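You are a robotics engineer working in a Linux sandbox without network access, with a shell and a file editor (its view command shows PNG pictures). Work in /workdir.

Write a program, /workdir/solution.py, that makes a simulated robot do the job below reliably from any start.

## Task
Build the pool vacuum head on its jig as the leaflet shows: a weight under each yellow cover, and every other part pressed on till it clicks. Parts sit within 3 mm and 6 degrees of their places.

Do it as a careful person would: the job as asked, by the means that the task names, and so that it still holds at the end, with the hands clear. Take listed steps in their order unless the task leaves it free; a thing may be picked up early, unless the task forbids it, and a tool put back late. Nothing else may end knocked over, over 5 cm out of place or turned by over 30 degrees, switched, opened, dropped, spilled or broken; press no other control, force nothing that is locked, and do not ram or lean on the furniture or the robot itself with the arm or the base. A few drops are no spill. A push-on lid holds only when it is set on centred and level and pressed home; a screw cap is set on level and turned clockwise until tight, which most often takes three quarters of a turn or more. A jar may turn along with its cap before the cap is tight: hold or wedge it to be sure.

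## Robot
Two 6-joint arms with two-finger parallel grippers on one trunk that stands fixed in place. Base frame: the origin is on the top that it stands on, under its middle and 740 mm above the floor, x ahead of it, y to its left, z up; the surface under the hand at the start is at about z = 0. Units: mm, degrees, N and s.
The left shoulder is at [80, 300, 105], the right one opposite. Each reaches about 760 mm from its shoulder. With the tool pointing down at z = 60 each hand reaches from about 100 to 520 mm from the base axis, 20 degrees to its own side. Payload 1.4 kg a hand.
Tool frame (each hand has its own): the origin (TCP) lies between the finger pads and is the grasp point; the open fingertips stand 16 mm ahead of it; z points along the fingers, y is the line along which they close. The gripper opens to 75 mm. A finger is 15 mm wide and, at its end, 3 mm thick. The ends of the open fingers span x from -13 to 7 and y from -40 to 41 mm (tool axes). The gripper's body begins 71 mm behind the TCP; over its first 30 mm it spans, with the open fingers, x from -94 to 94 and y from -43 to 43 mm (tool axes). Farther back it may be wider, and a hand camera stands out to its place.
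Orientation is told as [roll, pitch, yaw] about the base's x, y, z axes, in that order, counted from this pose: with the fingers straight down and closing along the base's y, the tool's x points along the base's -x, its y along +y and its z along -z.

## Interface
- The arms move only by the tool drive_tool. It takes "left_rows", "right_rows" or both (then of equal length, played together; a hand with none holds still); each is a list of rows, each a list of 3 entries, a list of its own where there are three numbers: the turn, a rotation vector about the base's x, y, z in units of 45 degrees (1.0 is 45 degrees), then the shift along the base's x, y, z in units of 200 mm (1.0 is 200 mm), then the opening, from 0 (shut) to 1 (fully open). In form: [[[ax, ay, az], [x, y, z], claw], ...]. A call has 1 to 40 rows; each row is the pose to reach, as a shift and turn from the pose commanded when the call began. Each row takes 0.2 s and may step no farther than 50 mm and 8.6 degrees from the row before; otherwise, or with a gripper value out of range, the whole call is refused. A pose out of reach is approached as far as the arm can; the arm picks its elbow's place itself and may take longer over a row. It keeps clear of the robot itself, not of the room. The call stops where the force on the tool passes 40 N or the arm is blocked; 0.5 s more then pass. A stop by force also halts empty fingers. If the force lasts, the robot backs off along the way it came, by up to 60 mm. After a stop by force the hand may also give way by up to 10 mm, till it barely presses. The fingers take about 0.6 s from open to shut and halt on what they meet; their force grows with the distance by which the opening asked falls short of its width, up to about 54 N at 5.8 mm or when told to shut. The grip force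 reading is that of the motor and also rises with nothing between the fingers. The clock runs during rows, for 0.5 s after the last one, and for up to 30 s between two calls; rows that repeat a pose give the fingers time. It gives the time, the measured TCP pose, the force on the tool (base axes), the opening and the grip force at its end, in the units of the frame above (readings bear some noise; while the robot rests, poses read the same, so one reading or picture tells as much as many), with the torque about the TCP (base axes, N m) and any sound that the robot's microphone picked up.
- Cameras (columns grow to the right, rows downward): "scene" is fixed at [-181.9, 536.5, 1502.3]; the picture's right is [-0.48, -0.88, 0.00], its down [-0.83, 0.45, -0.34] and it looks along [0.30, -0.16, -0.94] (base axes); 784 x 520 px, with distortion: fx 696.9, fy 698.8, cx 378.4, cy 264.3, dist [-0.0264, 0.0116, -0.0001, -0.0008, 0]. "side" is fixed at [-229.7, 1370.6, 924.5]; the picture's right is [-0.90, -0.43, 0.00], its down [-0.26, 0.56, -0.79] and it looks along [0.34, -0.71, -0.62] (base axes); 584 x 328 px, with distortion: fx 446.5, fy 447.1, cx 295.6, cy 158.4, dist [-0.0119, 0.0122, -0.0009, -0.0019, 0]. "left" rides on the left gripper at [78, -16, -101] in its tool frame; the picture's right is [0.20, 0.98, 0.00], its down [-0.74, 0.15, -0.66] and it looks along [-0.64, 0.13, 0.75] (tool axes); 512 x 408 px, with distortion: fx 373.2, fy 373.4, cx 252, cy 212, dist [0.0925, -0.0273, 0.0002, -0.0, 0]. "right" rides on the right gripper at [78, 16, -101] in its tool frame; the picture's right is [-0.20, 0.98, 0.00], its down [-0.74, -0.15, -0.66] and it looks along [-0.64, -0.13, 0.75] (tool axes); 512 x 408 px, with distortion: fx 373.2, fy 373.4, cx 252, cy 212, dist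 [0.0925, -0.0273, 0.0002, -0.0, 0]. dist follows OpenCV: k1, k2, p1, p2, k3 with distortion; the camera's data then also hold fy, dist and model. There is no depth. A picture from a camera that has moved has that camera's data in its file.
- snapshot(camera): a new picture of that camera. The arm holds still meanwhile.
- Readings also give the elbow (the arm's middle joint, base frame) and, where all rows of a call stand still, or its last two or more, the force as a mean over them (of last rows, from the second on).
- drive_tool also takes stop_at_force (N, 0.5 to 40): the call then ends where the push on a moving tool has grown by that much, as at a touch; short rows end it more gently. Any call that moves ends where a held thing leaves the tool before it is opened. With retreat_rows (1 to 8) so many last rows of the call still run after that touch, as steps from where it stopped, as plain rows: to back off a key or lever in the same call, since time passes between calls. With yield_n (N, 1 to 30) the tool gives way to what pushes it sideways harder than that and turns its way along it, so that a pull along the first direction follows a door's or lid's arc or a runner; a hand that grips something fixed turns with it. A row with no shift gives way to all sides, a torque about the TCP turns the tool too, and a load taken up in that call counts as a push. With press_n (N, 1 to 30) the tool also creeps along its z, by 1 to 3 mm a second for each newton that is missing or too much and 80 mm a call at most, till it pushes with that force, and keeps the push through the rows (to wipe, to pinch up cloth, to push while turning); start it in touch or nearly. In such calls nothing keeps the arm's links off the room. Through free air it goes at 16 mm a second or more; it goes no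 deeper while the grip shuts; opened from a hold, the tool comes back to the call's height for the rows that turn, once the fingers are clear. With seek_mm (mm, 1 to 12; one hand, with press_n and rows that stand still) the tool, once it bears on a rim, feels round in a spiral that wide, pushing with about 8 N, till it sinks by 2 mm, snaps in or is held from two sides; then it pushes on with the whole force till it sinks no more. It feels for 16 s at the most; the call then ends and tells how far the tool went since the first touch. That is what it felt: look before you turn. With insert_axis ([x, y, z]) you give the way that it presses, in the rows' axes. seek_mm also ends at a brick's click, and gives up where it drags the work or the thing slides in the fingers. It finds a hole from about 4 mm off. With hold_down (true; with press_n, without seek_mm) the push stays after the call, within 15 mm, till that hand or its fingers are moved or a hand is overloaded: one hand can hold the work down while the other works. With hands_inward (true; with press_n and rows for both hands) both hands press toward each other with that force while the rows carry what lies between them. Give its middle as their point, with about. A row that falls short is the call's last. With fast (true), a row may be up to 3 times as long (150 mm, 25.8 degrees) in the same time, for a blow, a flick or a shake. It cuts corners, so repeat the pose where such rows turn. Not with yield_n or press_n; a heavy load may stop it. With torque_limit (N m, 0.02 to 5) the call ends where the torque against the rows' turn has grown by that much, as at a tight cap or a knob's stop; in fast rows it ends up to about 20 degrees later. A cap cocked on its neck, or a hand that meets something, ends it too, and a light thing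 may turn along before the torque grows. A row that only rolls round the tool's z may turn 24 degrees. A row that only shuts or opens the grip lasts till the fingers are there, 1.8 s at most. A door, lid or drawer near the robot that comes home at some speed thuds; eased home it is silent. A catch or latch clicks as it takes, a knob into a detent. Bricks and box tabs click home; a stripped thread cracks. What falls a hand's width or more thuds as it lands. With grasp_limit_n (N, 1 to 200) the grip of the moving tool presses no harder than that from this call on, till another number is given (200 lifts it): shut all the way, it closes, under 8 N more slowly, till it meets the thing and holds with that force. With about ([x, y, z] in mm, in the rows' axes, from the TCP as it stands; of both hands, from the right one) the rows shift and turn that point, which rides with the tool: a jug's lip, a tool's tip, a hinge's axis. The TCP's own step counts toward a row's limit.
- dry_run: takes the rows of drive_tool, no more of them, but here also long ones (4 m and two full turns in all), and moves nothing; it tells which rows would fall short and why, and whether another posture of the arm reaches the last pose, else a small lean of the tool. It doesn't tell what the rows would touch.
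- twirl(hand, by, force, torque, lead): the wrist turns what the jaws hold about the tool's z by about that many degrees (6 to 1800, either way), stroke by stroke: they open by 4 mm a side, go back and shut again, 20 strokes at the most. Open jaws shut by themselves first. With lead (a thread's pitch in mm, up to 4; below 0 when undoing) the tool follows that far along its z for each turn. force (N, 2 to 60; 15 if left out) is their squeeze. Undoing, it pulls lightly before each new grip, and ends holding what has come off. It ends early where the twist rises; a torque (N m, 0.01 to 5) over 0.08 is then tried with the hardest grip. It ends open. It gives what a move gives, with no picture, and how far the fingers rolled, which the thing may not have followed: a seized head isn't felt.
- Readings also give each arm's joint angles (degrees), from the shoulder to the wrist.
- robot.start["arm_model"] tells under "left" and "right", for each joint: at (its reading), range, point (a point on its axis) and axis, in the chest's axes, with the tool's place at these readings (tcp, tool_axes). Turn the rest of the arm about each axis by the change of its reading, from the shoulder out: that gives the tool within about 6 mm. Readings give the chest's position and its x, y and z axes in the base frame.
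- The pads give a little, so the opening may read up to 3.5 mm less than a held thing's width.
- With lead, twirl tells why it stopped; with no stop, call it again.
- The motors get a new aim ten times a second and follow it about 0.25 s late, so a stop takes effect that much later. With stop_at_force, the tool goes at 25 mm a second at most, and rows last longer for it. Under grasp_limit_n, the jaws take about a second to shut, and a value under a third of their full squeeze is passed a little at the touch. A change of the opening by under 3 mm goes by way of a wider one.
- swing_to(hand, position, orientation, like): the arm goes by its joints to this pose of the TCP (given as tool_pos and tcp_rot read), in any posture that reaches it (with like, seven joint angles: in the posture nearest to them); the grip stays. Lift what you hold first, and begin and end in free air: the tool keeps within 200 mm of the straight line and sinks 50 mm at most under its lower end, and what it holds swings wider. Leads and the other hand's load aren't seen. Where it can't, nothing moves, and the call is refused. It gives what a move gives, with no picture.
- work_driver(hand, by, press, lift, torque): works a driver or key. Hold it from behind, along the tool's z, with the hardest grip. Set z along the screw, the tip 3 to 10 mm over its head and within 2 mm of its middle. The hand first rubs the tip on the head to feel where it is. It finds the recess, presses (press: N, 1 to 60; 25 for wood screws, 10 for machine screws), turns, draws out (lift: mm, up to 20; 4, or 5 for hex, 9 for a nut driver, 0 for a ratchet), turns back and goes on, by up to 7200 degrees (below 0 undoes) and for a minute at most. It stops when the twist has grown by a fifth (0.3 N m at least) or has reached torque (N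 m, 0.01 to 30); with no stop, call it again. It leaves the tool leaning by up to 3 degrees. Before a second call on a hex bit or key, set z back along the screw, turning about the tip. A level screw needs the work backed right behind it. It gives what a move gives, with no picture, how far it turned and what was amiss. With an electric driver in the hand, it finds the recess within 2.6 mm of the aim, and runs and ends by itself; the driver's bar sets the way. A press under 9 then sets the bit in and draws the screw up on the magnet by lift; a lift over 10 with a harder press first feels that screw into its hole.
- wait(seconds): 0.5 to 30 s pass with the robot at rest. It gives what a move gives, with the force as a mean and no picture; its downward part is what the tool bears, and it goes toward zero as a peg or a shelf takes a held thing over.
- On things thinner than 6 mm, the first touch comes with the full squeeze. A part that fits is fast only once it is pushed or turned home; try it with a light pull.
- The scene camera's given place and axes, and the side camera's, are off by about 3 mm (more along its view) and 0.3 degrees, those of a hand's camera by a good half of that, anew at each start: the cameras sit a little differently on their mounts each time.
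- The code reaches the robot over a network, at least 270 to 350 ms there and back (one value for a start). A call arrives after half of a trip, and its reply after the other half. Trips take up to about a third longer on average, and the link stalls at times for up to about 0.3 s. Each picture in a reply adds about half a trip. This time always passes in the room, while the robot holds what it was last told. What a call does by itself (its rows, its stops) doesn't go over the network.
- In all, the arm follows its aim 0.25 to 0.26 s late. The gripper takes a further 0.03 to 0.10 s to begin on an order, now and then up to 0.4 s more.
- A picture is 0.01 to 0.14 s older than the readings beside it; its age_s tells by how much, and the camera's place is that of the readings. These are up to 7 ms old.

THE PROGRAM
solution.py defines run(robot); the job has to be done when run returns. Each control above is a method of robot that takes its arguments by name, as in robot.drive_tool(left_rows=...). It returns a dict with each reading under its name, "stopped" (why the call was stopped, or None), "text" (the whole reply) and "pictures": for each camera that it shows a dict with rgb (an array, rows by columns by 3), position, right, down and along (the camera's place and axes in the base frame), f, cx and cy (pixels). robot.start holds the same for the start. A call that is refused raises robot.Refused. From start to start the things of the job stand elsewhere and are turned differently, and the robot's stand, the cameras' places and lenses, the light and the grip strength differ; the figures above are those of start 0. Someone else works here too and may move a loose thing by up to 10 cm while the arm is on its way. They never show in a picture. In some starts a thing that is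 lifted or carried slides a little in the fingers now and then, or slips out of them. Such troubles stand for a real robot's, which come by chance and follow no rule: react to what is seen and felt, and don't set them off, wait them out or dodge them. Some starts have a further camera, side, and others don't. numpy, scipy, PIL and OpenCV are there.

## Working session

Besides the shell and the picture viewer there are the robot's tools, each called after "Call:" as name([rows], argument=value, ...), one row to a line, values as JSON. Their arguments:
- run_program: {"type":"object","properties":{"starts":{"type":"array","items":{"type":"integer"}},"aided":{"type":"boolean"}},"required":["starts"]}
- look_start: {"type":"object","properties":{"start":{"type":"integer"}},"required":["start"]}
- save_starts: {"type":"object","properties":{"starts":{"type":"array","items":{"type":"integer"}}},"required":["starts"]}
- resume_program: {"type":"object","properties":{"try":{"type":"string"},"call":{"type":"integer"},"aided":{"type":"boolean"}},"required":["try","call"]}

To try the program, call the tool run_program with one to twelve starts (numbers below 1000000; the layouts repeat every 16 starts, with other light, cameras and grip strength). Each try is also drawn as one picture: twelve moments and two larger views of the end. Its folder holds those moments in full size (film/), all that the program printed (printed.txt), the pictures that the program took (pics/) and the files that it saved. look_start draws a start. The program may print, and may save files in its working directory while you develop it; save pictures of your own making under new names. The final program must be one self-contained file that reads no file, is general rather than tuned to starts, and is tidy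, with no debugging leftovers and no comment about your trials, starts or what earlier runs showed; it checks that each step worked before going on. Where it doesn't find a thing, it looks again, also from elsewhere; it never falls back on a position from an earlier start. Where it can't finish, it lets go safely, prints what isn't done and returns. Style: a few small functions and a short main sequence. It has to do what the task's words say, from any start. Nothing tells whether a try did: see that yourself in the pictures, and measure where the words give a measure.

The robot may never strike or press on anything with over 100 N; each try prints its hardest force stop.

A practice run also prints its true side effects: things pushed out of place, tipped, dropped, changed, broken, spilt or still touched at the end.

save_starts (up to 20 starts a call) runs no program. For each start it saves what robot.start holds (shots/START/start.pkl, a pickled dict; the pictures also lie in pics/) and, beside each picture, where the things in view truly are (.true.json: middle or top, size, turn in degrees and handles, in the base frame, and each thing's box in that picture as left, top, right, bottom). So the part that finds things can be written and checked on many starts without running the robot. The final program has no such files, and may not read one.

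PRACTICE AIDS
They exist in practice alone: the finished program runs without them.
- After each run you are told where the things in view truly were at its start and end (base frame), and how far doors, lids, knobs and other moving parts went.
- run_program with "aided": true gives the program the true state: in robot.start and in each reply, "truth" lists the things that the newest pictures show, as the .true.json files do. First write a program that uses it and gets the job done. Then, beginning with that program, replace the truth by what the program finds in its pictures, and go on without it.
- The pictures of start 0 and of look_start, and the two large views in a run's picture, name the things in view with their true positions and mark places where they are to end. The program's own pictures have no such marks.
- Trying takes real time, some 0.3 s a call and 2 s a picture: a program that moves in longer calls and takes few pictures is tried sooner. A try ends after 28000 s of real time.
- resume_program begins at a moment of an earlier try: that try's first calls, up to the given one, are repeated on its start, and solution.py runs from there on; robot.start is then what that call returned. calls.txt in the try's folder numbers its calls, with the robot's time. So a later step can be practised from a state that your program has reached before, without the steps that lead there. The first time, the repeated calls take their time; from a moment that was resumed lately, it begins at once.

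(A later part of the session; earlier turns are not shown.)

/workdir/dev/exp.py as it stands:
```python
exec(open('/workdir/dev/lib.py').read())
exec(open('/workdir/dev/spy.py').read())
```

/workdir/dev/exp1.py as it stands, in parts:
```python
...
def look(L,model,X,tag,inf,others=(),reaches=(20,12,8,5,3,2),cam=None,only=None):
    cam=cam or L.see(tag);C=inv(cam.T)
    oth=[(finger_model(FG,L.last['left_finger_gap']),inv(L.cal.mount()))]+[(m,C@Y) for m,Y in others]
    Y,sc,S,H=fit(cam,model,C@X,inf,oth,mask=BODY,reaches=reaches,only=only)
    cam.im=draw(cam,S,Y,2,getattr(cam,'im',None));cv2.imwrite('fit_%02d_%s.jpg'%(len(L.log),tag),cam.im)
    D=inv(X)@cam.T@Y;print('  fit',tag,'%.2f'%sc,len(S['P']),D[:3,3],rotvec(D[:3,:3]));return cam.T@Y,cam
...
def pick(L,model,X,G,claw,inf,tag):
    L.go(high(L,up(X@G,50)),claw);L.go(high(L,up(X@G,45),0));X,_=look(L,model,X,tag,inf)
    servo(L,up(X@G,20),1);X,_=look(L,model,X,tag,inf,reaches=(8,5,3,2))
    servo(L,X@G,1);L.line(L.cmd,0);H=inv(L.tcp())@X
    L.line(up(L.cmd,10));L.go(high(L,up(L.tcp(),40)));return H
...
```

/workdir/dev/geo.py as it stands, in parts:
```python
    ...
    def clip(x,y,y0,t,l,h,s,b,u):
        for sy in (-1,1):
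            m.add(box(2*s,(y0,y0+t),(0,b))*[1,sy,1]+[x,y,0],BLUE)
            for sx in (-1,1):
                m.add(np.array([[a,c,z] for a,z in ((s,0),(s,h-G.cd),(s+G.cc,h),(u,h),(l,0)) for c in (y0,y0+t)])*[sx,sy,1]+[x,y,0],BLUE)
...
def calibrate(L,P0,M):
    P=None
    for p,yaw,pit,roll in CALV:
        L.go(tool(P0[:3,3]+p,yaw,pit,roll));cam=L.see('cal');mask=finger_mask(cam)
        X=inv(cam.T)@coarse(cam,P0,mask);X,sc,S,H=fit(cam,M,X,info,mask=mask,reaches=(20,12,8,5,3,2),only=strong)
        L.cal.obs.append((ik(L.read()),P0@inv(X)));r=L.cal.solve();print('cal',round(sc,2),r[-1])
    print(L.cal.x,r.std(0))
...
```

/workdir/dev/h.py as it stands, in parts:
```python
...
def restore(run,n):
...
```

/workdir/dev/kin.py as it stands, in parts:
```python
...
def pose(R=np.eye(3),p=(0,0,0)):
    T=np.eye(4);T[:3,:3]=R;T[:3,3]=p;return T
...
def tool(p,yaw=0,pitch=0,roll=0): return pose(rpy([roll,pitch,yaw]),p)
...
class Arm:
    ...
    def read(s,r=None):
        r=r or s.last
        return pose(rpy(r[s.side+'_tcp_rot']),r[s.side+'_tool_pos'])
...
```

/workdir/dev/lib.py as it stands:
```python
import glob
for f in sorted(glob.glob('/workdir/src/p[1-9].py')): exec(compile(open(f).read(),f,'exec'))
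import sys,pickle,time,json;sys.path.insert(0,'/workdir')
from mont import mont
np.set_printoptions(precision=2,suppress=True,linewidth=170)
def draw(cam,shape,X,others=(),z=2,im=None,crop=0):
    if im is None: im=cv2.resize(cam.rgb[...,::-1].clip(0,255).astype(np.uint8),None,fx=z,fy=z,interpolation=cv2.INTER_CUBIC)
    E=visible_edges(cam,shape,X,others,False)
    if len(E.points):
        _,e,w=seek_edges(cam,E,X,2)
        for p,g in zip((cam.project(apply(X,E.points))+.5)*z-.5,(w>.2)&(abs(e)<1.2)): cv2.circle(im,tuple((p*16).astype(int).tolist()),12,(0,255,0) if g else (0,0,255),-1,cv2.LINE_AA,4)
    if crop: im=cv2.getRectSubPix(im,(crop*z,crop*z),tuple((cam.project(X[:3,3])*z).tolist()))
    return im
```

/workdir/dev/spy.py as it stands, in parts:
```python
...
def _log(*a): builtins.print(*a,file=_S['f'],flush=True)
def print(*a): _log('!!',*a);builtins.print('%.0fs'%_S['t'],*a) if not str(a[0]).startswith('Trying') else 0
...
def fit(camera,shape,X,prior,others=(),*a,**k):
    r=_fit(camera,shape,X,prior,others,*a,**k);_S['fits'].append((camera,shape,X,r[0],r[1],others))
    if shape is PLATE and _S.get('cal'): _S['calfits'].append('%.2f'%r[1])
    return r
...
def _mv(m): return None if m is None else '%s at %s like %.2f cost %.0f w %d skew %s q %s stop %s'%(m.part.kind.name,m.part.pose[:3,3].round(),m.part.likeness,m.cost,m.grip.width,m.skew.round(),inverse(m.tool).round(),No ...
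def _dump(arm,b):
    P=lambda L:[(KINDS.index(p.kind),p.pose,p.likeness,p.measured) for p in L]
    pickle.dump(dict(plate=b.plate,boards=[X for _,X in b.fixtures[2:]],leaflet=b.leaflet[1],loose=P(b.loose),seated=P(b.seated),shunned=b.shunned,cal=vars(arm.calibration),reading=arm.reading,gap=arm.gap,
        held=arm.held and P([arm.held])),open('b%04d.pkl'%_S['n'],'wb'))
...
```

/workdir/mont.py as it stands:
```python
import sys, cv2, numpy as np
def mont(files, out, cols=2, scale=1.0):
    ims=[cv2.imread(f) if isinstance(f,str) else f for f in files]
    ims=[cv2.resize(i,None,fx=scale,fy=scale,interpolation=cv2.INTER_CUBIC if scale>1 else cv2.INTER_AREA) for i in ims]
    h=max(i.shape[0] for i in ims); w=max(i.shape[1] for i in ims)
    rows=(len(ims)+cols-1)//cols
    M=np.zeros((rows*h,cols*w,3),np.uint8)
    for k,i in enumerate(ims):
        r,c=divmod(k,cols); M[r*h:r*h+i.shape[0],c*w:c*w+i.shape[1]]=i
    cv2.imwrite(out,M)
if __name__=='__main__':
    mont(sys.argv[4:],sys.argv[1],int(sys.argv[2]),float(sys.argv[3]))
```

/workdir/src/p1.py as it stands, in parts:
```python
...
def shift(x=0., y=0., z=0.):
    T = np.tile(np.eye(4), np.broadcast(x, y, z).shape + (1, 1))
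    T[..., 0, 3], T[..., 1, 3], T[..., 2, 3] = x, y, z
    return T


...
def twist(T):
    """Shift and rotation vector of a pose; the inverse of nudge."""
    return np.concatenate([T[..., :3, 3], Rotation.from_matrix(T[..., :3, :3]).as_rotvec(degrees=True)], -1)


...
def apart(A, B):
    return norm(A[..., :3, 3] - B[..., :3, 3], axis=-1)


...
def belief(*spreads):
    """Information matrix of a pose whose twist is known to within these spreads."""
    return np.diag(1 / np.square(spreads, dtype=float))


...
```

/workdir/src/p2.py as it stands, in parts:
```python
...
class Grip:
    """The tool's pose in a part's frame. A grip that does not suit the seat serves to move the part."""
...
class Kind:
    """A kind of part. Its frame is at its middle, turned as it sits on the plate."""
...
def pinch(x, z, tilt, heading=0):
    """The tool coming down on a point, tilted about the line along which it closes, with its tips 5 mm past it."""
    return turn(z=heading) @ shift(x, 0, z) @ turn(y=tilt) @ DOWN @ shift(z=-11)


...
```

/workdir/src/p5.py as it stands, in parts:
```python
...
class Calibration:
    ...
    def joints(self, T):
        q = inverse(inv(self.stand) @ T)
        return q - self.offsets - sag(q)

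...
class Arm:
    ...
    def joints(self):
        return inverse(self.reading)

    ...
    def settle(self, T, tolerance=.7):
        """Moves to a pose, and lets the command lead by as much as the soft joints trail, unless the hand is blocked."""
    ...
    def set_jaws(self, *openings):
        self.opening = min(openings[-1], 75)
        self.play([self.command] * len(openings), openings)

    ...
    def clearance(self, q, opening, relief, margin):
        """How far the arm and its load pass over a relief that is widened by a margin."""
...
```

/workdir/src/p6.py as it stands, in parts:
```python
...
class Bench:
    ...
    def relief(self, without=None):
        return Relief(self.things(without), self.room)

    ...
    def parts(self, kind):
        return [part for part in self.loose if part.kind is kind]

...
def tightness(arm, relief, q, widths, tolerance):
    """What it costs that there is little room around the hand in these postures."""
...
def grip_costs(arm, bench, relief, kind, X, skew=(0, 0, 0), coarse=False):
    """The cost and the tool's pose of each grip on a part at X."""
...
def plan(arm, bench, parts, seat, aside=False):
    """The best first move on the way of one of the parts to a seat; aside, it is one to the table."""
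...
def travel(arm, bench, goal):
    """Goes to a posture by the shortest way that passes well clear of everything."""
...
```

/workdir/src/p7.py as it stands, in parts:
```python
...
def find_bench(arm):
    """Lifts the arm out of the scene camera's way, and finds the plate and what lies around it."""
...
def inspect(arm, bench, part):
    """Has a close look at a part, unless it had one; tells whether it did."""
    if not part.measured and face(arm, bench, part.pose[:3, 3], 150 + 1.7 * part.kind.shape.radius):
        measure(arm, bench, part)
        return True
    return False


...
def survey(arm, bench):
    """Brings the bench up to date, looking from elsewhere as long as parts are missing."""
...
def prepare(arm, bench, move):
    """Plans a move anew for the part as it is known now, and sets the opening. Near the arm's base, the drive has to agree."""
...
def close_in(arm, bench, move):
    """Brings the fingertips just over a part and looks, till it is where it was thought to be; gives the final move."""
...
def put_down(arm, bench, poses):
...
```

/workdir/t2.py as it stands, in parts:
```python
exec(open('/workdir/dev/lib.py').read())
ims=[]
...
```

```bash
cd /workdir; for s in 3201 3217; do sed -n '/^dump/,$p' runs/032_start$s/out.txt | cut -c1-230; done; python -c "
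import glob,cv2
from mont import mont
ims=[cv2.imread(f)[60:380,100:420] for s in (3201,3217) for f in sorted(glob.glob(f'runs/032_start{s}/g*.jpg'))]
print(len(ims));mont(ims,'v/a.png',5,1)"
```

```text
dump 46
plan wheel at [634. 647.  17.] like 0.91 cost 48 w 38 skew [0. 0. 8.] q [-34.  61.  47.  22.  73. -26.] stop (array([ 76., 529.,  19.]), array([0., 0., 1.]))
  #49 m_whe 0.73/5 [ 1.4  2.  -0.9] [-0.1  0.7  0.4]
final wheel at [635. 649.  16.] like 0.91 cost 48 w 38 skew [0. 0. 8.] q [-34.  63.  44.  24.  74. -25.] stop (array([ 76., 529.,  19.]), array([0., 0., 1.])) opening 66.0 grip [ -0.  -12.4   8.4 -93.5  93.5  49.7]
   shot 51 over gap 66.3 wheel in tool [19.8 -4.7 34.9] axle in tool [ 0.56  0.13 -0.82] world [635.6 649.2  16.5] axle [-0.99  0.02  0.1 ] 0.72 tool [621.4 646.3  54.2]
miss [-0.36 -0.56 -0.21]
   shot 54 down gap 66.3 wheel in tool [-1.  -1.  14.9] axle in tool [ 0.57  0.13 -0.81] world [635.6 649.   16.8] axle [-0.99  0.02  0.1 ] 0.81 tool [623.6 647.4  25.5]
   shot 56 to 62 gap 62.0 wheel in tool [-1.6 -0.9 14.1] axle in tool [ 0.57  0.13 -0.81] world [635.4 649.2  17. ] axle [-0.99  0.02  0.1 ] 0.84 tool [623.6 647.7  24.7]
   shot 58 to 58 gap 58.2 wheel in tool [-1.6 -0.9 14.1] axle in tool [ 0.57  0.13 -0.81] world [635.4 649.2  16.9] axle [-0.99  0.02  0.1 ] 0.87 tool [623.6 647.7  24.7]
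   shot 60 to 54 gap 54.1 wheel in tool [-1.6 -0.9 14.1] axle in tool [ 0.57  0.13 -0.81] world [635.5 649.1  16.9] axle [-0.99  0.02  0.1 ] 0.88 tool [623.7 647.6  24.7]
   shot 62 to 50 gap 50.0 wheel in tool [-1.6 -0.9 14.2] axle in tool [ 0.57  0.13 -0.81] world [635.6 649.1  16.9] axle [-1.    0.02  0.1 ] 0.86 tool [623.7 647.6  24.7]
   shot 64 to 46 gap 45.7 wheel in tool [-1.6 -0.8 14.3] axle in tool [ 0.57  0.13 -0.81] world [635.6 649.   16.9] axle [-1.    0.02  0.1 ] 0.87 tool [623.7 647.5  24.8]
   shot 66 to 42 gap 42.1 wheel in tool [-1.5 -0.9 14.1] axle in tool [ 0.57  0.13 -0.81] world [635.5 649.   16.8] axle [-0.99  0.02  0.1 ] 0.85 tool [623.8 647.5  24.8]
   shot 68 to 38 gap 38.4 wheel in tool [-1.1  0.5 14.2] axle in tool [ 0.57  0.12 -0.81] world [635.4 650.4  16.9] axle [-0.99  0.01  0.1 ] 0.83 tool [623.9 647.4  24.9]
   shot 70 to 34 gap 37.3 wheel in tool [-1.2  0.5 14.3] axle in tool [ 0.57  0.12 -0.81] world [635.4 650.2  16.9] axle [-1.    0.01  0.1 ] 0.84 tool [623.9 647.3  24.9]
   shot 72 shut gap 37.0 wheel in tool [-1.1  0.5 14.2] axle in tool [ 0.57  0.12 -0.82] world [635.4 650.2  16.9] axle [-0.99  0.01  0.1 ] 0.85 tool [623.9 647.3  24.9]
real 12:04:03 12:07:14
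dump 51
plan wheel at [645. 643.  17.] like 0.93 cost 48 w 38 skew [0. 0. 8.] q [-33.  64.  42.  24.  74. -25.] stop (array([299.,  25.,  19.]), array([0., 0., 1.]))
  #55 m_whe 0.63/5 [0.9 2.2 0.2] [-0.1  0.9  0.4]
final wheel at [645. 645.  17.] like 0.93 cost 48 w 38 skew [0. 0. 8.] q [-33.  66.  38.  27.  74. -25.] stop (array([299.,  25.,  19.]), array([0., 0., 1.])) opening 66.0 grip [ -0.  -12.4   8.4 -93.5  93.5  49.7]
   shot 57 over gap 66.0 wheel in tool [17.6 -2.6 33.7] axle in tool [ 0.57  0.12 -0.82] world [645.1 646.   17.3] axle [-0.99  0.03  0.1 ] 0.65 tool [630.5 641.8  52.3]
miss [ 0.36  0.25 -0.75]
   shot 59 down gap 66.0 wheel in tool [ 0.3 -0.2 16.8] axle in tool [ 0.56  0.12 -0.82] world [645.2 646.3  16.4] axle [-0.99  0.03  0.1 ] 0.76 tool [632.6 643.7  27.2]
   shot 61 to 62 gap 62.3 wheel in tool [-0.6 -0.2 15.4] axle in tool [ 0.56  0.12 -0.82] world [645.4 646.4  16.7] axle [-0.99  0.02  0.1 ] 0.79 tool [633.2 644.1  26. ]
   shot 63 to 58 gap 58.2 wheel in tool [-2.5  0.4 14.7] axle in tool [ 0.57  0.12 -0.81] world [645.3 646.3  17.6] axle [-0.99  0.03  0.1 ] 0.79 tool [632.5 643.7  24.8]
   shot 65 to 54 gap 53.7 wheel in tool [ 0.2 -0.6 15.7] axle in tool [ 0.56  0.12 -0.82] world [645.4 646.1  16.6] axle [-0.99  0.02  0.1 ] 0.82 tool [633.4 644.1  26.7]
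   shot 67 to 50 gap 50.2 wheel in tool [-3.2  0.5 14.5] axle in tool [ 0.57  0.12 -0.82] world [645.5 646.1  17.6] axle [-0.99  0.02  0.1 ] 0.80 tool [632.4 643.4  24.2]
   shot 69 to 46 gap 46.0 wheel in tool [ 0.3 -0.7 16.2] axle in tool [ 0.56  0.12 -0.82] world [645.4 646.   16.8] axle [-0.99  0.02  0.1 ] 0.84 tool [633.2 644.   27.3]
   shot 71 to 42 gap 42.1 wheel in tool [-2.7  0.2 14.9] axle in tool [ 0.57  0.12 -0.81] world [645.4 646.2  17.4] axle [-0.99  0.02  0.1 ] 0.80 tool [632.3 643.7  24.7]
   shot 73 to 38 gap 38.2 wheel in tool [-1.4  0.1 15.5] axle in tool [ 0.57  0.12 -0.81] world [645.6 647.   17.8] axle [-0.99  0.03  0.1 ] 0.79 tool [633.  644.5  26.4]
   shot 75 to 34 gap 37.1 wheel in tool [-1.5  0.1 15.5] axle in tool [ 0.57  0.12 -0.81] world [645.5 646.3  17.1] axle [-1.    0.02  0.1 ] 0.81 tool [632.8 643.8  25.8]
   shot 77 shut gap 37.1 wheel in tool [-1.5  0.1 15.5] axle in tool [ 0.57  0.12 -0.81] world [646.  645.8  17.3] axle [-1.    0.02  0.09] 0.81 tool [633.2 643.2  25.9]
real 12:04:03 12:07:25
24
```

View /workdir/v/a.png

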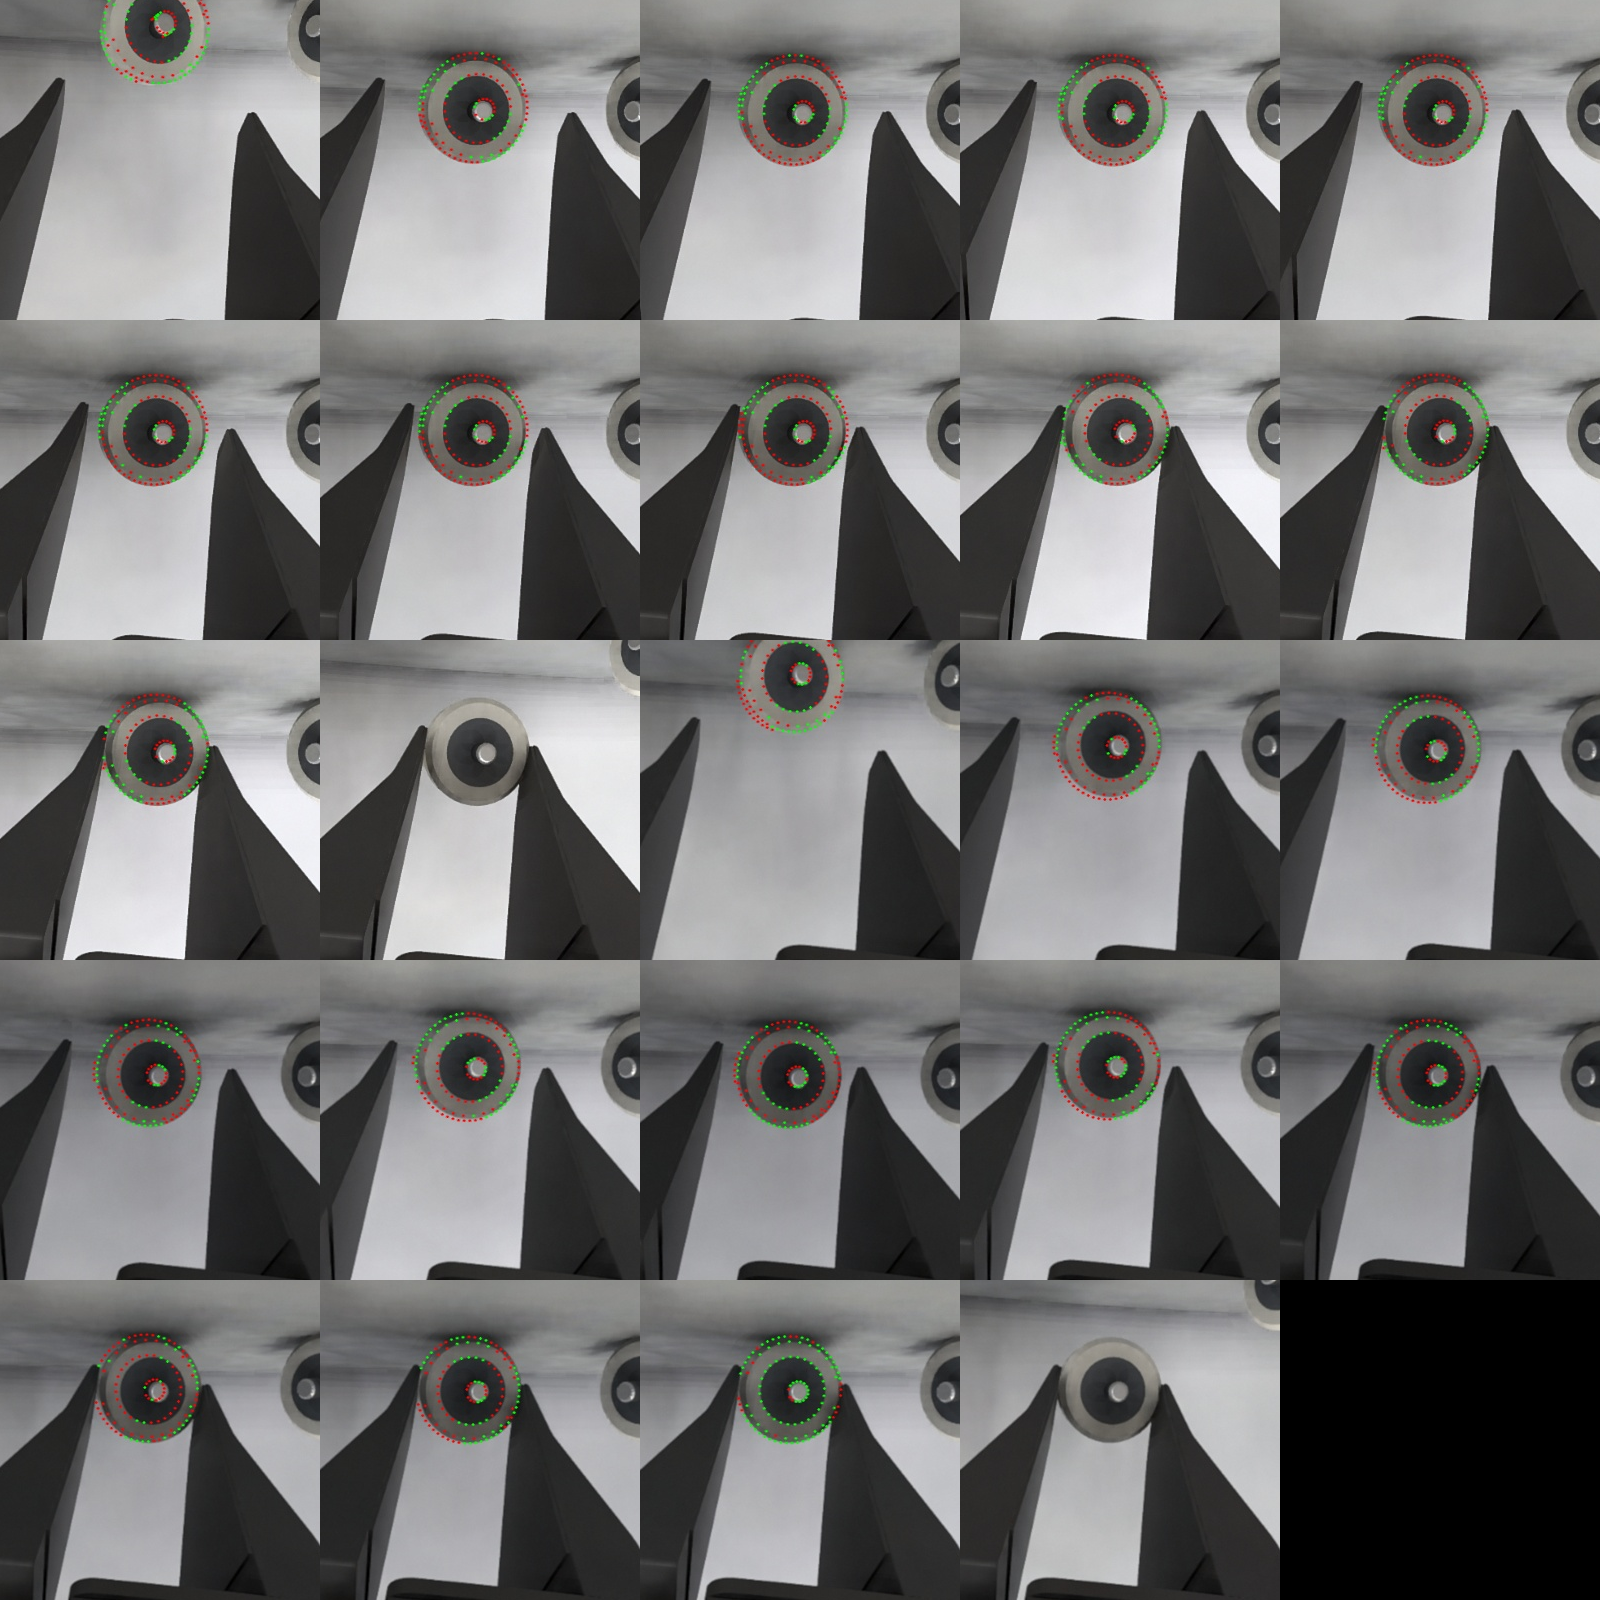

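```bash
cd /workdir; cat > t60.py <<'EOF'
exec(open('dev/h.py').read())
for run,n in (('032_start3201',46),('032_start3217',51),('028_start65',642)):
    a,b=restore(run,n);part=min(b.parts(WHEEL),key=lambda p:apart(p.pose,shift(641,647)));rel=b.relief(part)
    print(run,part.pose[:3,3].round())
    for back in (-2,0,2,4):
        K=Kind('w',WHEEL.shape,[],WHEEL.twins,[],[Grip(pinch(0,0,t,90)@shift(z=-back),38,abs(t)/12,False) for t in range(-120,121,4)],24)
        for yaw in (0,8,16):
            c,T=grip_costs(a,b,rel,K,part.pose,(0,0,yaw));g=c.argmin();q=a.calibration.joints(T[g])
            print('  back',back,'yaw',yaw,'cost %.1f'%(c[g]+yaw/2),'t',range(-120,121,4)[g],q.round(),'tight',tightness(a,rel,q[None],np.array([38+yaw/2]),0),'clear',a.clearance(q,60,rel,0).round(1))
    K=Kind('w',WHEEL.shape,[],WHEEL.twins,[],[g for g in WHEEL.grips if g.width==30],24)
    for yaw in (0,):
        c,T=grip_costs(a,b,rel,K,part.pose,(0,0,yaw));g=c.argmin();print('  rim',c[g],a.calibration.joints(T[g]).round())
EOF
python t60.py
```

```text
032_start3201 [634. 647.  17.]
  back -2 yaw 0 cost inf t -120 [ -24.  102.   16.  192.  110. -160.] tight [inf] clear -142.5
  back -2 yaw 8 cost inf t -120 [ -26.  101.   16.  191.  105. -165.] tight [inf] clear -130.9
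  back -2 yaw 16 cost inf t -120 [ -28.  101.   16.  191.  100. -168.] tight [inf] clear -119.8
  back 0 yaw 0 cost inf t -120 [ -24.  102.   16.  192.  110. -160.] tight [inf] clear -143.0
  back 0 yaw 8 cost inf t -120 [ -26.  101.   16.  191.  105. -165.] tight [inf] clear -134.6
  back 0 yaw 16 cost inf t -120 [ -27.  101.   16.  190.  100. -168.] tight [inf] clear -120.3
  back 2 yaw 0 cost inf t -120 [ -24.  102.   16.  192.  110. -161.] tight [inf] clear -143.4
  back 2 yaw 8 cost 77.0 t -56 [-33.  66.  38.  27.  74. -23.] tight [60.] clear -0.9
  back 2 yaw 16 cost 78.8 t -56 [-32.  64.  42.  23.  82. -17.] tight [60.] clear -9.9
  back 4 yaw 0 cost inf t -120 [ -24.  102.   16.  192.  110. -161.] tight [inf] clear -143.9
  back 4 yaw 8 cost 17.9 t -56 [-33.  65.  39.  27.  74. -23.] tight [1.5] clear 0.3
  back 4 yaw 16 cost 78.5 t -56 [-32.  63.  43.  23.  81. -17.] tight [60.] clear -8.7
  rim inf [-24.  78.  16. 116. 124. 135.]
032_start3217 [645. 643.  17.]
  back -2 yaw 0 cost inf t -120 [ -24.  101.   17.  192.  110. -161.] tight [inf] clear -127.2
  back -2 yaw 8 cost inf t -120 [ -26.  101.   17.  191.  105. -165.] tight [inf] clear -115.1
  back -2 yaw 16 cost 83.1 t -56 [-32.  68.  35.  27.  79. -14.] tight [60.] clear -10.3
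  back 0 yaw 0 cost inf t -120 [ -24.  101.   17.  192.  110. -161.] tight [inf] clear -127.7
  back 0 yaw 8 cost inf t -120 [ -26.  101.   17.  191.  105. -165.] tight [inf] clear -115.6
  back 0 yaw 16 cost 81.9 t -56 [-32.  67.  36.  27.  79. -14.] tight [60.] clear -9.1
  back 2 yaw 0 cost inf t -120 [ -24.  101.   17.  192.  110. -161.] tight [inf] clear -128.1
  back 2 yaw 8 cost 78.0 t -56 [-33.  67.  37.  27.  74. -23.] tight [60.] clear -1.0
  back 2 yaw 16 cost 79.2 t -56 [-32.  65.  41.  24.  82. -17.] tight [60.] clear -10.0
  back 4 yaw 0 cost inf t -120 [ -24.  102.   17.  192.  110. -161.] tight [inf] clear -128.5
  back 4 yaw 8 cost 18.6 t -56 [-33.  66.  38.  27.  74. -23.] tight [1.5] clear 0.3
  back 4 yaw 16 cost 78.8 t -56 [-32.  64.  42.  23.  81. -17.] tight [60.] clear -8.8
  rim inf [-24.  78.  17. 116. 124. 135.]
028_start65 [639. 644.  17.]
  back -2 yaw 0 cost inf t -120 [ -25.  102.   17.  192.  110. -162.] tight [inf] clear -133.6
  back -2 yaw 8 cost inf t -120 [ -26.  101.   17.  191.  105. -166.] tight [inf] clear -121.7
  back -2 yaw 16 cost 80.7 t -56 [-32.  66.  38.  25.  81. -16.] tight [60.] clear -11.8
  back 0 yaw 0 cost inf t -120 [ -25.  102.   17.  192.  110. -162.] tight [inf] clear -134.0
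  back 0 yaw 8 cost 80.2 t -56 [-33.  68.  35.  29.  74. -22.] tight [60.] clear -1.9
  back 0 yaw 16 cost 80.0 t -56 [-32.  66.  39.  25.  81. -16.] tight [60.] clear -10.5
  back 2 yaw 0 cost inf t -120 [ -25.  102.   17.  192.  110. -162.] tight [inf] clear -134.5
  back 2 yaw 8 cost 75.7 t -56 [-33.  64.  42.  24.  77. -25.] tight [60.] clear -1.0
  back 2 yaw 16 cost 79.4 t -56 [-32.  65.  41.  24.  81. -16.] tight [60.] clear -9.3
  back 4 yaw 0 cost 75.1 t -56 [-34.  67.  36.  29.  69. -31.] tight [60.] clear -1.2
  back 4 yaw 8 cost 17.8 t -56 [-34.  66.  37.  28.  74. -22.] tight [0.] clear 0.6
  back 4 yaw 16 cost 78.9 t -56 [-32.  64.  42.  24.  81. -16.] tight [60.] clear -8.1
  rim inf [-24.  78.  17. 116. 123. 135.]
```

```bash
cd /workdir; cat > dev/exp2.py <<'EOF'
exec(open('/workdir/dev/lib.py').read())
exec(open('/workdir/dev/spy.py').read())
def _shot(arm,tag,X=None):
    c=arm.look();im=c.rgb[...,::-1].clip(0,255).astype(np.uint8).copy()
    if X is not None:
        Y,s=fit(c,WHEEL.shape,X,belief(4,4,4,6,6,6),(),FROM_AFAR);im=draw(c,WHEEL.shape,Y,(),z=1)
        _log('   shot',_S['n'],tag,'gap',arm.gap,'wheel in tool',twist(inv(arm.tool)@Y)[:3].round(1),'world',Y[:3,3].round(1),'axle',Y[:3,1].round(2),'%.2f'%s,'tool',arm.tool[:3,3].round(1))
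    cv2.putText(im,'%d %s gap %.1f'%(_S['n'],tag,arm.gap),(110,85),0,.6,(0,0,255),2);cv2.imwrite('g%04d.jpg'%_S['n'],im)
def _run(robot):
    arm=Arm(robot);bench=find_bench(arm);calibrate(arm,bench);survey(arm,bench)
    h=bench.parts(HANDLE)[0]
    m=pick(arm,bench,plan(arm,bench,[h],bench.plate@shift(*HANDLE.seats[0]),aside=True));put_down(arm,bench,[m.stop])
    survey(arm,bench)
    part=min(bench.parts(WHEEL),key=lambda p:apart(p.pose,shift(641,647)));inspect(arm,bench,part)
    _dump(arm,bench);_log('dump',_S['n'])
    move=plan(arm,bench,[part],bench.plate@shift(*WHEEL.seats[-1]),aside=True);_log('plan',_mv(move))
    for k in range(4):
        move=close_in(arm,bench,prepare(arm,bench,move));_log('final',_mv(move)[:110],'opening',arm.opening,'grip',twist(inv(move.grip.pose))[:3].round(1))
        _S['lags']=[];_log('miss',arm.settle(move.tool),_S['lags'],'lead',arm.lead,'tool',arm.tool[:3,3].round(1))
        arm.set_jaws(*np.arange(arm.opening - 4, move.grip.width - 4, -4), 0);_shot(arm,'shut',part.pose)
        if arm.gap<30: return
        arm.set_jaws(arm.gap-1,arm.gap+3,66);arm.move(shift(z=HOVER)@arm.tool);travel(arm,bench,LOOKOUTS[0])
        part.measured=False;inspect(arm,bench,part)
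EOF
```

```text
(no output)
```

Call:
run_program(starts=[3201,3217,3233,3249,3265,3281])

```text
start 3201: the program ran to its end; ended at 272 s after 112 calls; force stops 0; side effects: none; picture: runs/033_start3201/film.png
truly, at the start (base frame, mm): steel weight middle [345.0, 104.0, 7.0], turned -78.0 degrees; steel weight middle [444.0, 87.0, 7.0], turned 134.0 degrees; steel weight middle [593.0, -37.0, 7.0], turned -98.0 degrees; steel weight middle [207.0, 47.0, 7.0], turned 53.0 degrees; vacuum wheel middle [625.0, 711.0, 18.0], turned 72.0 degrees; vacuum wheel middle [360.0, 683.0, 27.0], turned 105.0 degrees; vacuum wheel middle [490.0, 818.0, 18.0], turned -71.0 degrees; vacuum wheel middle [372.0, 584.0, 18.0], turned 158.0 degrees; vacuum wheel middle [213.0, 610.0, 18.0], turned -125.0 degrees; vacuum wheel middle [641.0, 647.0, 18.0], turned -1.0 degrees; vacuum wheel middle [391.0, 826.0, 18.0], turned 148.0 degrees; vacuum wheel middle [478.0, 477.0, 18.0], turned -104.0 degrees; weight cover middle [364.0, -46.0, 9.0], turned -28.0 degrees; weight cover middle [470.0, 190.0, 9.0], turned -93.0 degrees; weight cover middle [469.0, 317.0, 9.0], turned 167.0 degrees; weight cover middle [451.0, -43.0, 9.0], turned -91.0 degrees
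truly, at the end (base frame, mm): steel weight middle [345.0, 104.0, 7.0], turned -78.0 degrees; steel weight middle [444.0, 87.0, 7.0], turned 134.0 degrees; steel weight middle [593.0, -37.0, 7.0], turned -98.0 degrees; steel weight middle [207.0, 47.0, 7.0], turned 53.0 degrees; vacuum wheel middle [625.0, 711.0, 18.0], turned 72.0 degrees; vacuum wheel middle [360.0, 683.0, 27.0], turned 105.0 degrees; vacuum wheel middle [490.0, 818.0, 18.0], turned -71.0 degrees; vacuum wheel middle [372.0, 584.0, 18.0], turned 158.0 degrees; vacuum wheel middle [213.0, 610.0, 18.0], turned -125.0 degrees; vacuum wheel middle [641.0, 651.0, 18.0], turned 1.0 degrees; vacuum wheel middle [391.0, 826.0, 18.0], turned 148.0 degrees; vacuum wheel middle [478.0, 477.0, 18.0], turned -104.0 degrees; weight cover middle [364.0, -46.0, 9.0], turned -28.0 degrees; weight cover middle [470.0, 190.0, 9.0], turned -93.0 degrees; weight cover middle [469.0, 317.0, 9.0], turned 167.0 degrees; weight cover middle [451.0, -43.0, 9.0], turned -91.0 degrees

start 3217: the program ran to its end; ended at 270 s after 108 calls; force stops 0; side effects: none; picture: runs/033_start3217/film.png
truly, at the start (base frame, mm): steel weight middle [345.0, 104.0, 7.0], turned -78.0 degrees; steel weight middle [444.0, 87.0, 7.0], turned 134.0 degrees; steel weight middle [593.0, -37.0, 7.0], turned -98.0 degrees; steel weight middle [207.0, 47.0, 7.0], turned 53.0 degrees; vacuum wheel middle [625.0, 711.0, 18.0], turned 72.0 degrees; vacuum wheel middle [360.0, 683.0, 27.0], turned 105.0 degrees; vacuum wheel middle [490.0, 818.0, 18.0], turned -71.0 degrees; vacuum wheel middle [372.0, 584.0, 18.0], turned 158.0 degrees; vacuum wheel middle [213.0, 610.0, 18.0], turned -125.0 degrees; vacuum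 wheel middle [641.0, 647.0, 18.0], turned -1.0 degrees; vacuum wheel middle [391.0, 826.0, 18.0], turned 148.0 degrees; vacuum wheel middle [478.0, 477.0, 18.0], turned -104.0 degrees; weight cover middle [364.0, -46.0, 9.0], turned -28.0 degrees; weight cover middle [470.0, 190.0, 9.0], turned -93.0 degrees; weight cover middle [469.0, 317.0, 9.0], turned 167.0 degrees; weight cover middle [451.0, -43.0, 9.0], turned -91.0 degrees
truly, at the end (base frame, mm): steel weight middle [345.0, 104.0, 7.0], turned -78.0 degrees; steel weight middle [444.0, 87.0, 7.0], turned 134.0 degrees; steel weight middle [593.0, -37.0, 7.0], turned -98.0 degrees; steel weight middle [207.0, 47.0, 7.0], turned 53.0 degrees; vacuum wheel middle [625.0, 711.0, 18.0], turned 72.0 degrees; vacuum wheel middle [360.0, 683.0, 27.0], turned 105.0 degrees; vacuum wheel middle [490.0, 818.0, 18.0], turned -71.0 degrees; vacuum wheel middle [372.0, 584.0, 18.0], turned 158.0 degrees; vacuum wheel middle [213.0, 610.0, 18.0], turned -125.0 degrees; vacuum wheel middle [641.0, 648.0, 18.0], turned 1.0 degrees; vacuum wheel middle [391.0, 826.0, 18.0], turned 148.0 degrees; vacuum wheel middle [478.0, 477.0, 18.0], turned -104.0 degrees; weight cover middle [364.0, -46.0, 9.0], turned -28.0 degrees; weight cover middle [470.0, 190.0, 9.0], turned -93.0 degrees; weight cover middle [469.0, 317.0, 9.0], turned 167.0 degrees; weight cover middle [451.0, -43.0, 9.0], turned -91.0 degrees

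start 3233: the program ran to its end; ended at 270 s after 115 calls; force stops 0; side effects: none; picture: runs/033_start3233/film.png
truly, at the start (base frame, mm): steel weight middle [345.0, 104.0, 7.0], turned -78.0 degrees; steel weight middle [444.0, 87.0, 7.0], turned 134.0 degrees; steel weight middle [593.0, -37.0, 7.0], turned -98.0 degrees; steel weight middle [207.0, 47.0, 7.0], turned 53.0 degrees; vacuum wheel middle [625.0, 711.0, 18.0], turned 72.0 degrees; vacuum wheel middle [360.0, 683.0, 27.0], turned 105.0 degrees; vacuum wheel middle [490.0, 818.0, 18.0], turned -71.0 degrees; vacuum wheel middle [372.0, 584.0, 18.0], turned 158.0 degrees; vacuum wheel middle [213.0, 610.0, 18.0], turned -125.0 degrees; vacuum wheel middle [641.0, 647.0, 18.0], turned -1.0 degrees; vacuum wheel middle [391.0, 826.0, 18.0], turned 148.0 degrees; vacuum wheel middle [478.0, 477.0, 18.0], turned -104.0 degrees; weight cover middle [364.0, -46.0, 9.0], turned -28.0 degrees; weight cover middle [470.0, 190.0, 9.0], turned -93.0 degrees; weight cover middle [469.0, 317.0, 9.0], turned 167.0 degrees; weight cover middle [451.0, -43.0, 9.0], turned -91.0 degrees
truly, at the end (base frame, mm): steel weight middle [345.0, 104.0, 7.0], turned -78.0 degrees; steel weight middle [444.0, 87.0, 7.0], turned 134.0 degrees; steel weight middle [593.0, -37.0, 7.0], turned -98.0 degrees; steel weight middle [207.0, 47.0, 7.0], turned 53.0 degrees; vacuum wheel middle [625.0, 711.0, 18.0], turned 72.0 degrees; vacuum wheel middle [360.0, 683.0, 27.0], turned 105.0 degrees; vacuum wheel middle [490.0, 818.0, 18.0], turned -71.0 degrees; vacuum wheel middle [372.0, 584.0, 18.0], turned 158.0 degrees; vacuum wheel middle [213.0, 610.0, 18.0], turned -125.0 degrees; vacuum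 wheel middle [640.0, 650.0, 18.0], turned 1.0 degrees; vacuum wheel middle [391.0, 826.0, 18.0], turned 148.0 degrees; vacuum wheel middle [478.0, 477.0, 18.0], turned -104.0 degrees; weight cover middle [364.0, -46.0, 9.0], turned -28.0 degrees; weight cover middle [470.0, 190.0, 9.0], turned -93.0 degrees; weight cover middle [469.0, 317.0, 9.0], turned 167.0 degrees; weight cover middle [451.0, -43.0, 9.0], turned -91.0 degrees

start 3249: the program ran to its end; ended at 271 s after 120 calls; force stops 0; side effects: none; picture: runs/033_start3249/film.png
truly, at the start (base frame, mm): steel weight middle [345.0, 104.0, 7.0], turned -78.0 degrees; steel weight middle [444.0, 87.0, 7.0], turned 134.0 degrees; steel weight middle [593.0, -37.0, 7.0], turned -98.0 degrees; steel weight middle [207.0, 47.0, 7.0], turned 53.0 degrees; vacuum wheel middle [625.0, 711.0, 18.0], turned 72.0 degrees; vacuum wheel middle [360.0, 683.0, 27.0], turned 105.0 degrees; vacuum wheel middle [490.0, 818.0, 18.0], turned -71.0 degrees; vacuum wheel middle [372.0, 584.0, 18.0], turned 158.0 degrees; vacuum wheel middle [213.0, 610.0, 18.0], turned -125.0 degrees; vacuum wheel middle [641.0, 647.0, 18.0], turned -1.0 degrees; vacuum wheel middle [391.0, 826.0, 18.0], turned 148.0 degrees; vacuum wheel middle [478.0, 477.0, 18.0], turned -104.0 degrees; weight cover middle [364.0, -46.0, 9.0], turned -28.0 degrees; weight cover middle [470.0, 190.0, 9.0], turned -93.0 degrees; weight cover middle [469.0, 317.0, 9.0], turned 167.0 degrees; weight cover middle [451.0, -43.0, 9.0], turned -91.0 degrees
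truly, at the end (base frame, mm): steel weight middle [345.0, 104.0, 7.0], turned -78.0 degrees; steel weight middle [444.0, 87.0, 7.0], turned 134.0 degrees; steel weight middle [593.0, -37.0, 7.0], turned -98.0 degrees; steel weight middle [207.0, 47.0, 7.0], turned 53.0 degrees; vacuum wheel middle [625.0, 711.0, 18.0], turned 72.0 degrees; vacuum wheel middle [360.0, 683.0, 27.0], turned 105.0 degrees; vacuum wheel middle [490.0, 818.0, 18.0], turned -71.0 degrees; vacuum wheel middle [372.0, 584.0, 18.0], turned 158.0 degrees; vacuum wheel middle [213.0, 610.0, 18.0], turned -125.0 degrees; vacuum wheel middle [641.0, 653.0, 18.0], turned 1.0 degrees; vacuum wheel middle [391.0, 826.0, 18.0], turned 148.0 degrees; vacuum wheel middle [478.0, 477.0, 18.0], turned -104.0 degrees; weight cover middle [364.0, -46.0, 9.0], turned -28.0 degrees; weight cover middle [470.0, 190.0, 9.0], turned -93.0 degrees; weight cover middle [469.0, 317.0, 9.0], turned 167.0 degrees; weight cover middle [451.0, -43.0, 9.0], turned -91.0 degrees

start 3265: the program ran to its end; ended at 268 s after 113 calls; force stops 0; side effects: none; picture: runs/033_start3265/film.png
truly, at the start (base frame, mm): steel weight middle [345.0, 104.0, 7.0], turned -78.0 degrees; steel weight middle [444.0, 87.0, 7.0], turned 134.0 degrees; steel weight middle [593.0, -37.0, 7.0], turned -98.0 degrees; steel weight middle [207.0, 47.0, 7.0], turned 53.0 degrees; vacuum wheel middle [625.0, 711.0, 18.0], turned 72.0 degrees; vacuum wheel middle [360.0, 683.0, 27.0], turned 105.0 degrees; vacuum wheel middle [490.0, 818.0, 18.0], turned -71.0 degrees; vacuum wheel middle [372.0, 584.0, 18.0], turned 158.0 degrees; vacuum wheel middle [213.0, 610.0, 18.0], turned -125.0 degrees; vacuum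 wheel middle [641.0, 647.0, 18.0], turned -1.0 degrees; vacuum wheel middle [391.0, 826.0, 18.0], turned 148.0 degrees; vacuum wheel middle [478.0, 477.0, 18.0], turned -104.0 degrees; weight cover middle [364.0, -46.0, 9.0], turned -28.0 degrees; weight cover middle [470.0, 190.0, 9.0], turned -93.0 degrees; weight cover middle [469.0, 317.0, 9.0], turned 167.0 degrees; weight cover middle [451.0, -43.0, 9.0], turned -91.0 degrees
truly, at the end (base frame, mm): steel weight middle [345.0, 104.0, 7.0], turned -78.0 degrees; steel weight middle [444.0, 87.0, 7.0], turned 134.0 degrees; steel weight middle [593.0, -37.0, 7.0], turned -98.0 degrees; steel weight middle [207.0, 47.0, 7.0], turned 53.0 degrees; vacuum wheel middle [625.0, 711.0, 18.0], turned 72.0 degrees; vacuum wheel middle [360.0, 683.0, 27.0], turned 105.0 degrees; vacuum wheel middle [490.0, 818.0, 18.0], turned -71.0 degrees; vacuum wheel middle [372.0, 584.0, 18.0], turned 158.0 degrees; vacuum wheel middle [213.0, 610.0, 18.0], turned -125.0 degrees; vacuum wheel middle [641.0, 650.0, 18.0], turned 0.0 degrees; vacuum wheel middle [391.0, 826.0, 18.0], turned 148.0 degrees; vacuum wheel middle [478.0, 477.0, 18.0], turned -104.0 degrees; weight cover middle [364.0, -46.0, 9.0], turned -28.0 degrees; weight cover middle [470.0, 190.0, 9.0], turned -93.0 degrees; weight cover middle [469.0, 317.0, 9.0], turned 167.0 degrees; weight cover middle [451.0, -43.0, 9.0], turned -91.0 degrees

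start 3281: the program ran to its end; ended at 281 s after 117 calls; force stops 0; side effects: none; picture: runs/033_start3281/film.png
truly, at the start (base frame, mm): steel weight middle [345.0, 104.0, 7.0], turned -78.0 degrees; steel weight middle [444.0, 87.0, 7.0], turned 134.0 degrees; steel weight middle [593.0, -37.0, 7.0], turned -98.0 degrees; steel weight middle [207.0, 47.0, 7.0], turned 53.0 degrees; vacuum wheel middle [625.0, 711.0, 18.0], turned 72.0 degrees; vacuum wheel middle [360.0, 683.0, 27.0], turned 105.0 degrees; vacuum wheel middle [490.0, 818.0, 18.0], turned -71.0 degrees; vacuum wheel middle [372.0, 584.0, 18.0], turned 158.0 degrees; vacuum wheel middle [213.0, 610.0, 18.0], turned -125.0 degrees; vacuum wheel middle [641.0, 647.0, 18.0], turned -1.0 degrees; vacuum wheel middle [391.0, 826.0, 18.0], turned 148.0 degrees; vacuum wheel middle [478.0, 477.0, 18.0], turned -104.0 degrees; weight cover middle [364.0, -46.0, 9.0], turned -28.0 degrees; weight cover middle [470.0, 190.0, 9.0], turned -93.0 degrees; weight cover middle [469.0, 317.0, 9.0], turned 167.0 degrees; weight cover middle [451.0, -43.0, 9.0], turned -91.0 degrees
truly, at the end (base frame, mm): steel weight middle [345.0, 104.0, 7.0], turned -78.0 degrees; steel weight middle [444.0, 87.0, 7.0], turned 134.0 degrees; steel weight middle [593.0, -37.0, 7.0], turned -98.0 degrees; steel weight middle [207.0, 47.0, 7.0], turned 53.0 degrees; vacuum wheel middle [625.0, 711.0, 18.0], turned 72.0 degrees; vacuum wheel middle [360.0, 683.0, 27.0], turned 105.0 degrees; vacuum wheel middle [490.0, 818.0, 18.0], turned -71.0 degrees; vacuum wheel middle [372.0, 584.0, 18.0], turned 158.0 degrees; vacuum wheel middle [213.0, 610.0, 18.0], turned -125.0 degrees; vacuum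 wheel middle [641.0, 651.0, 18.0], turned 1.0 degrees; vacuum wheel middle [391.0, 826.0, 18.0], turned 148.0 degrees; vacuum wheel middle [478.0, 477.0, 18.0], turned -104.0 degrees; weight cover middle [364.0, -46.0, 9.0], turned -28.0 degrees; weight cover middle [470.0, 190.0, 9.0], turned -93.0 degrees; weight cover middle [469.0, 317.0, 9.0], turned 167.0 degrees; weight cover middle [451.0, -43.0, 9.0], turned -91.0 degrees
```

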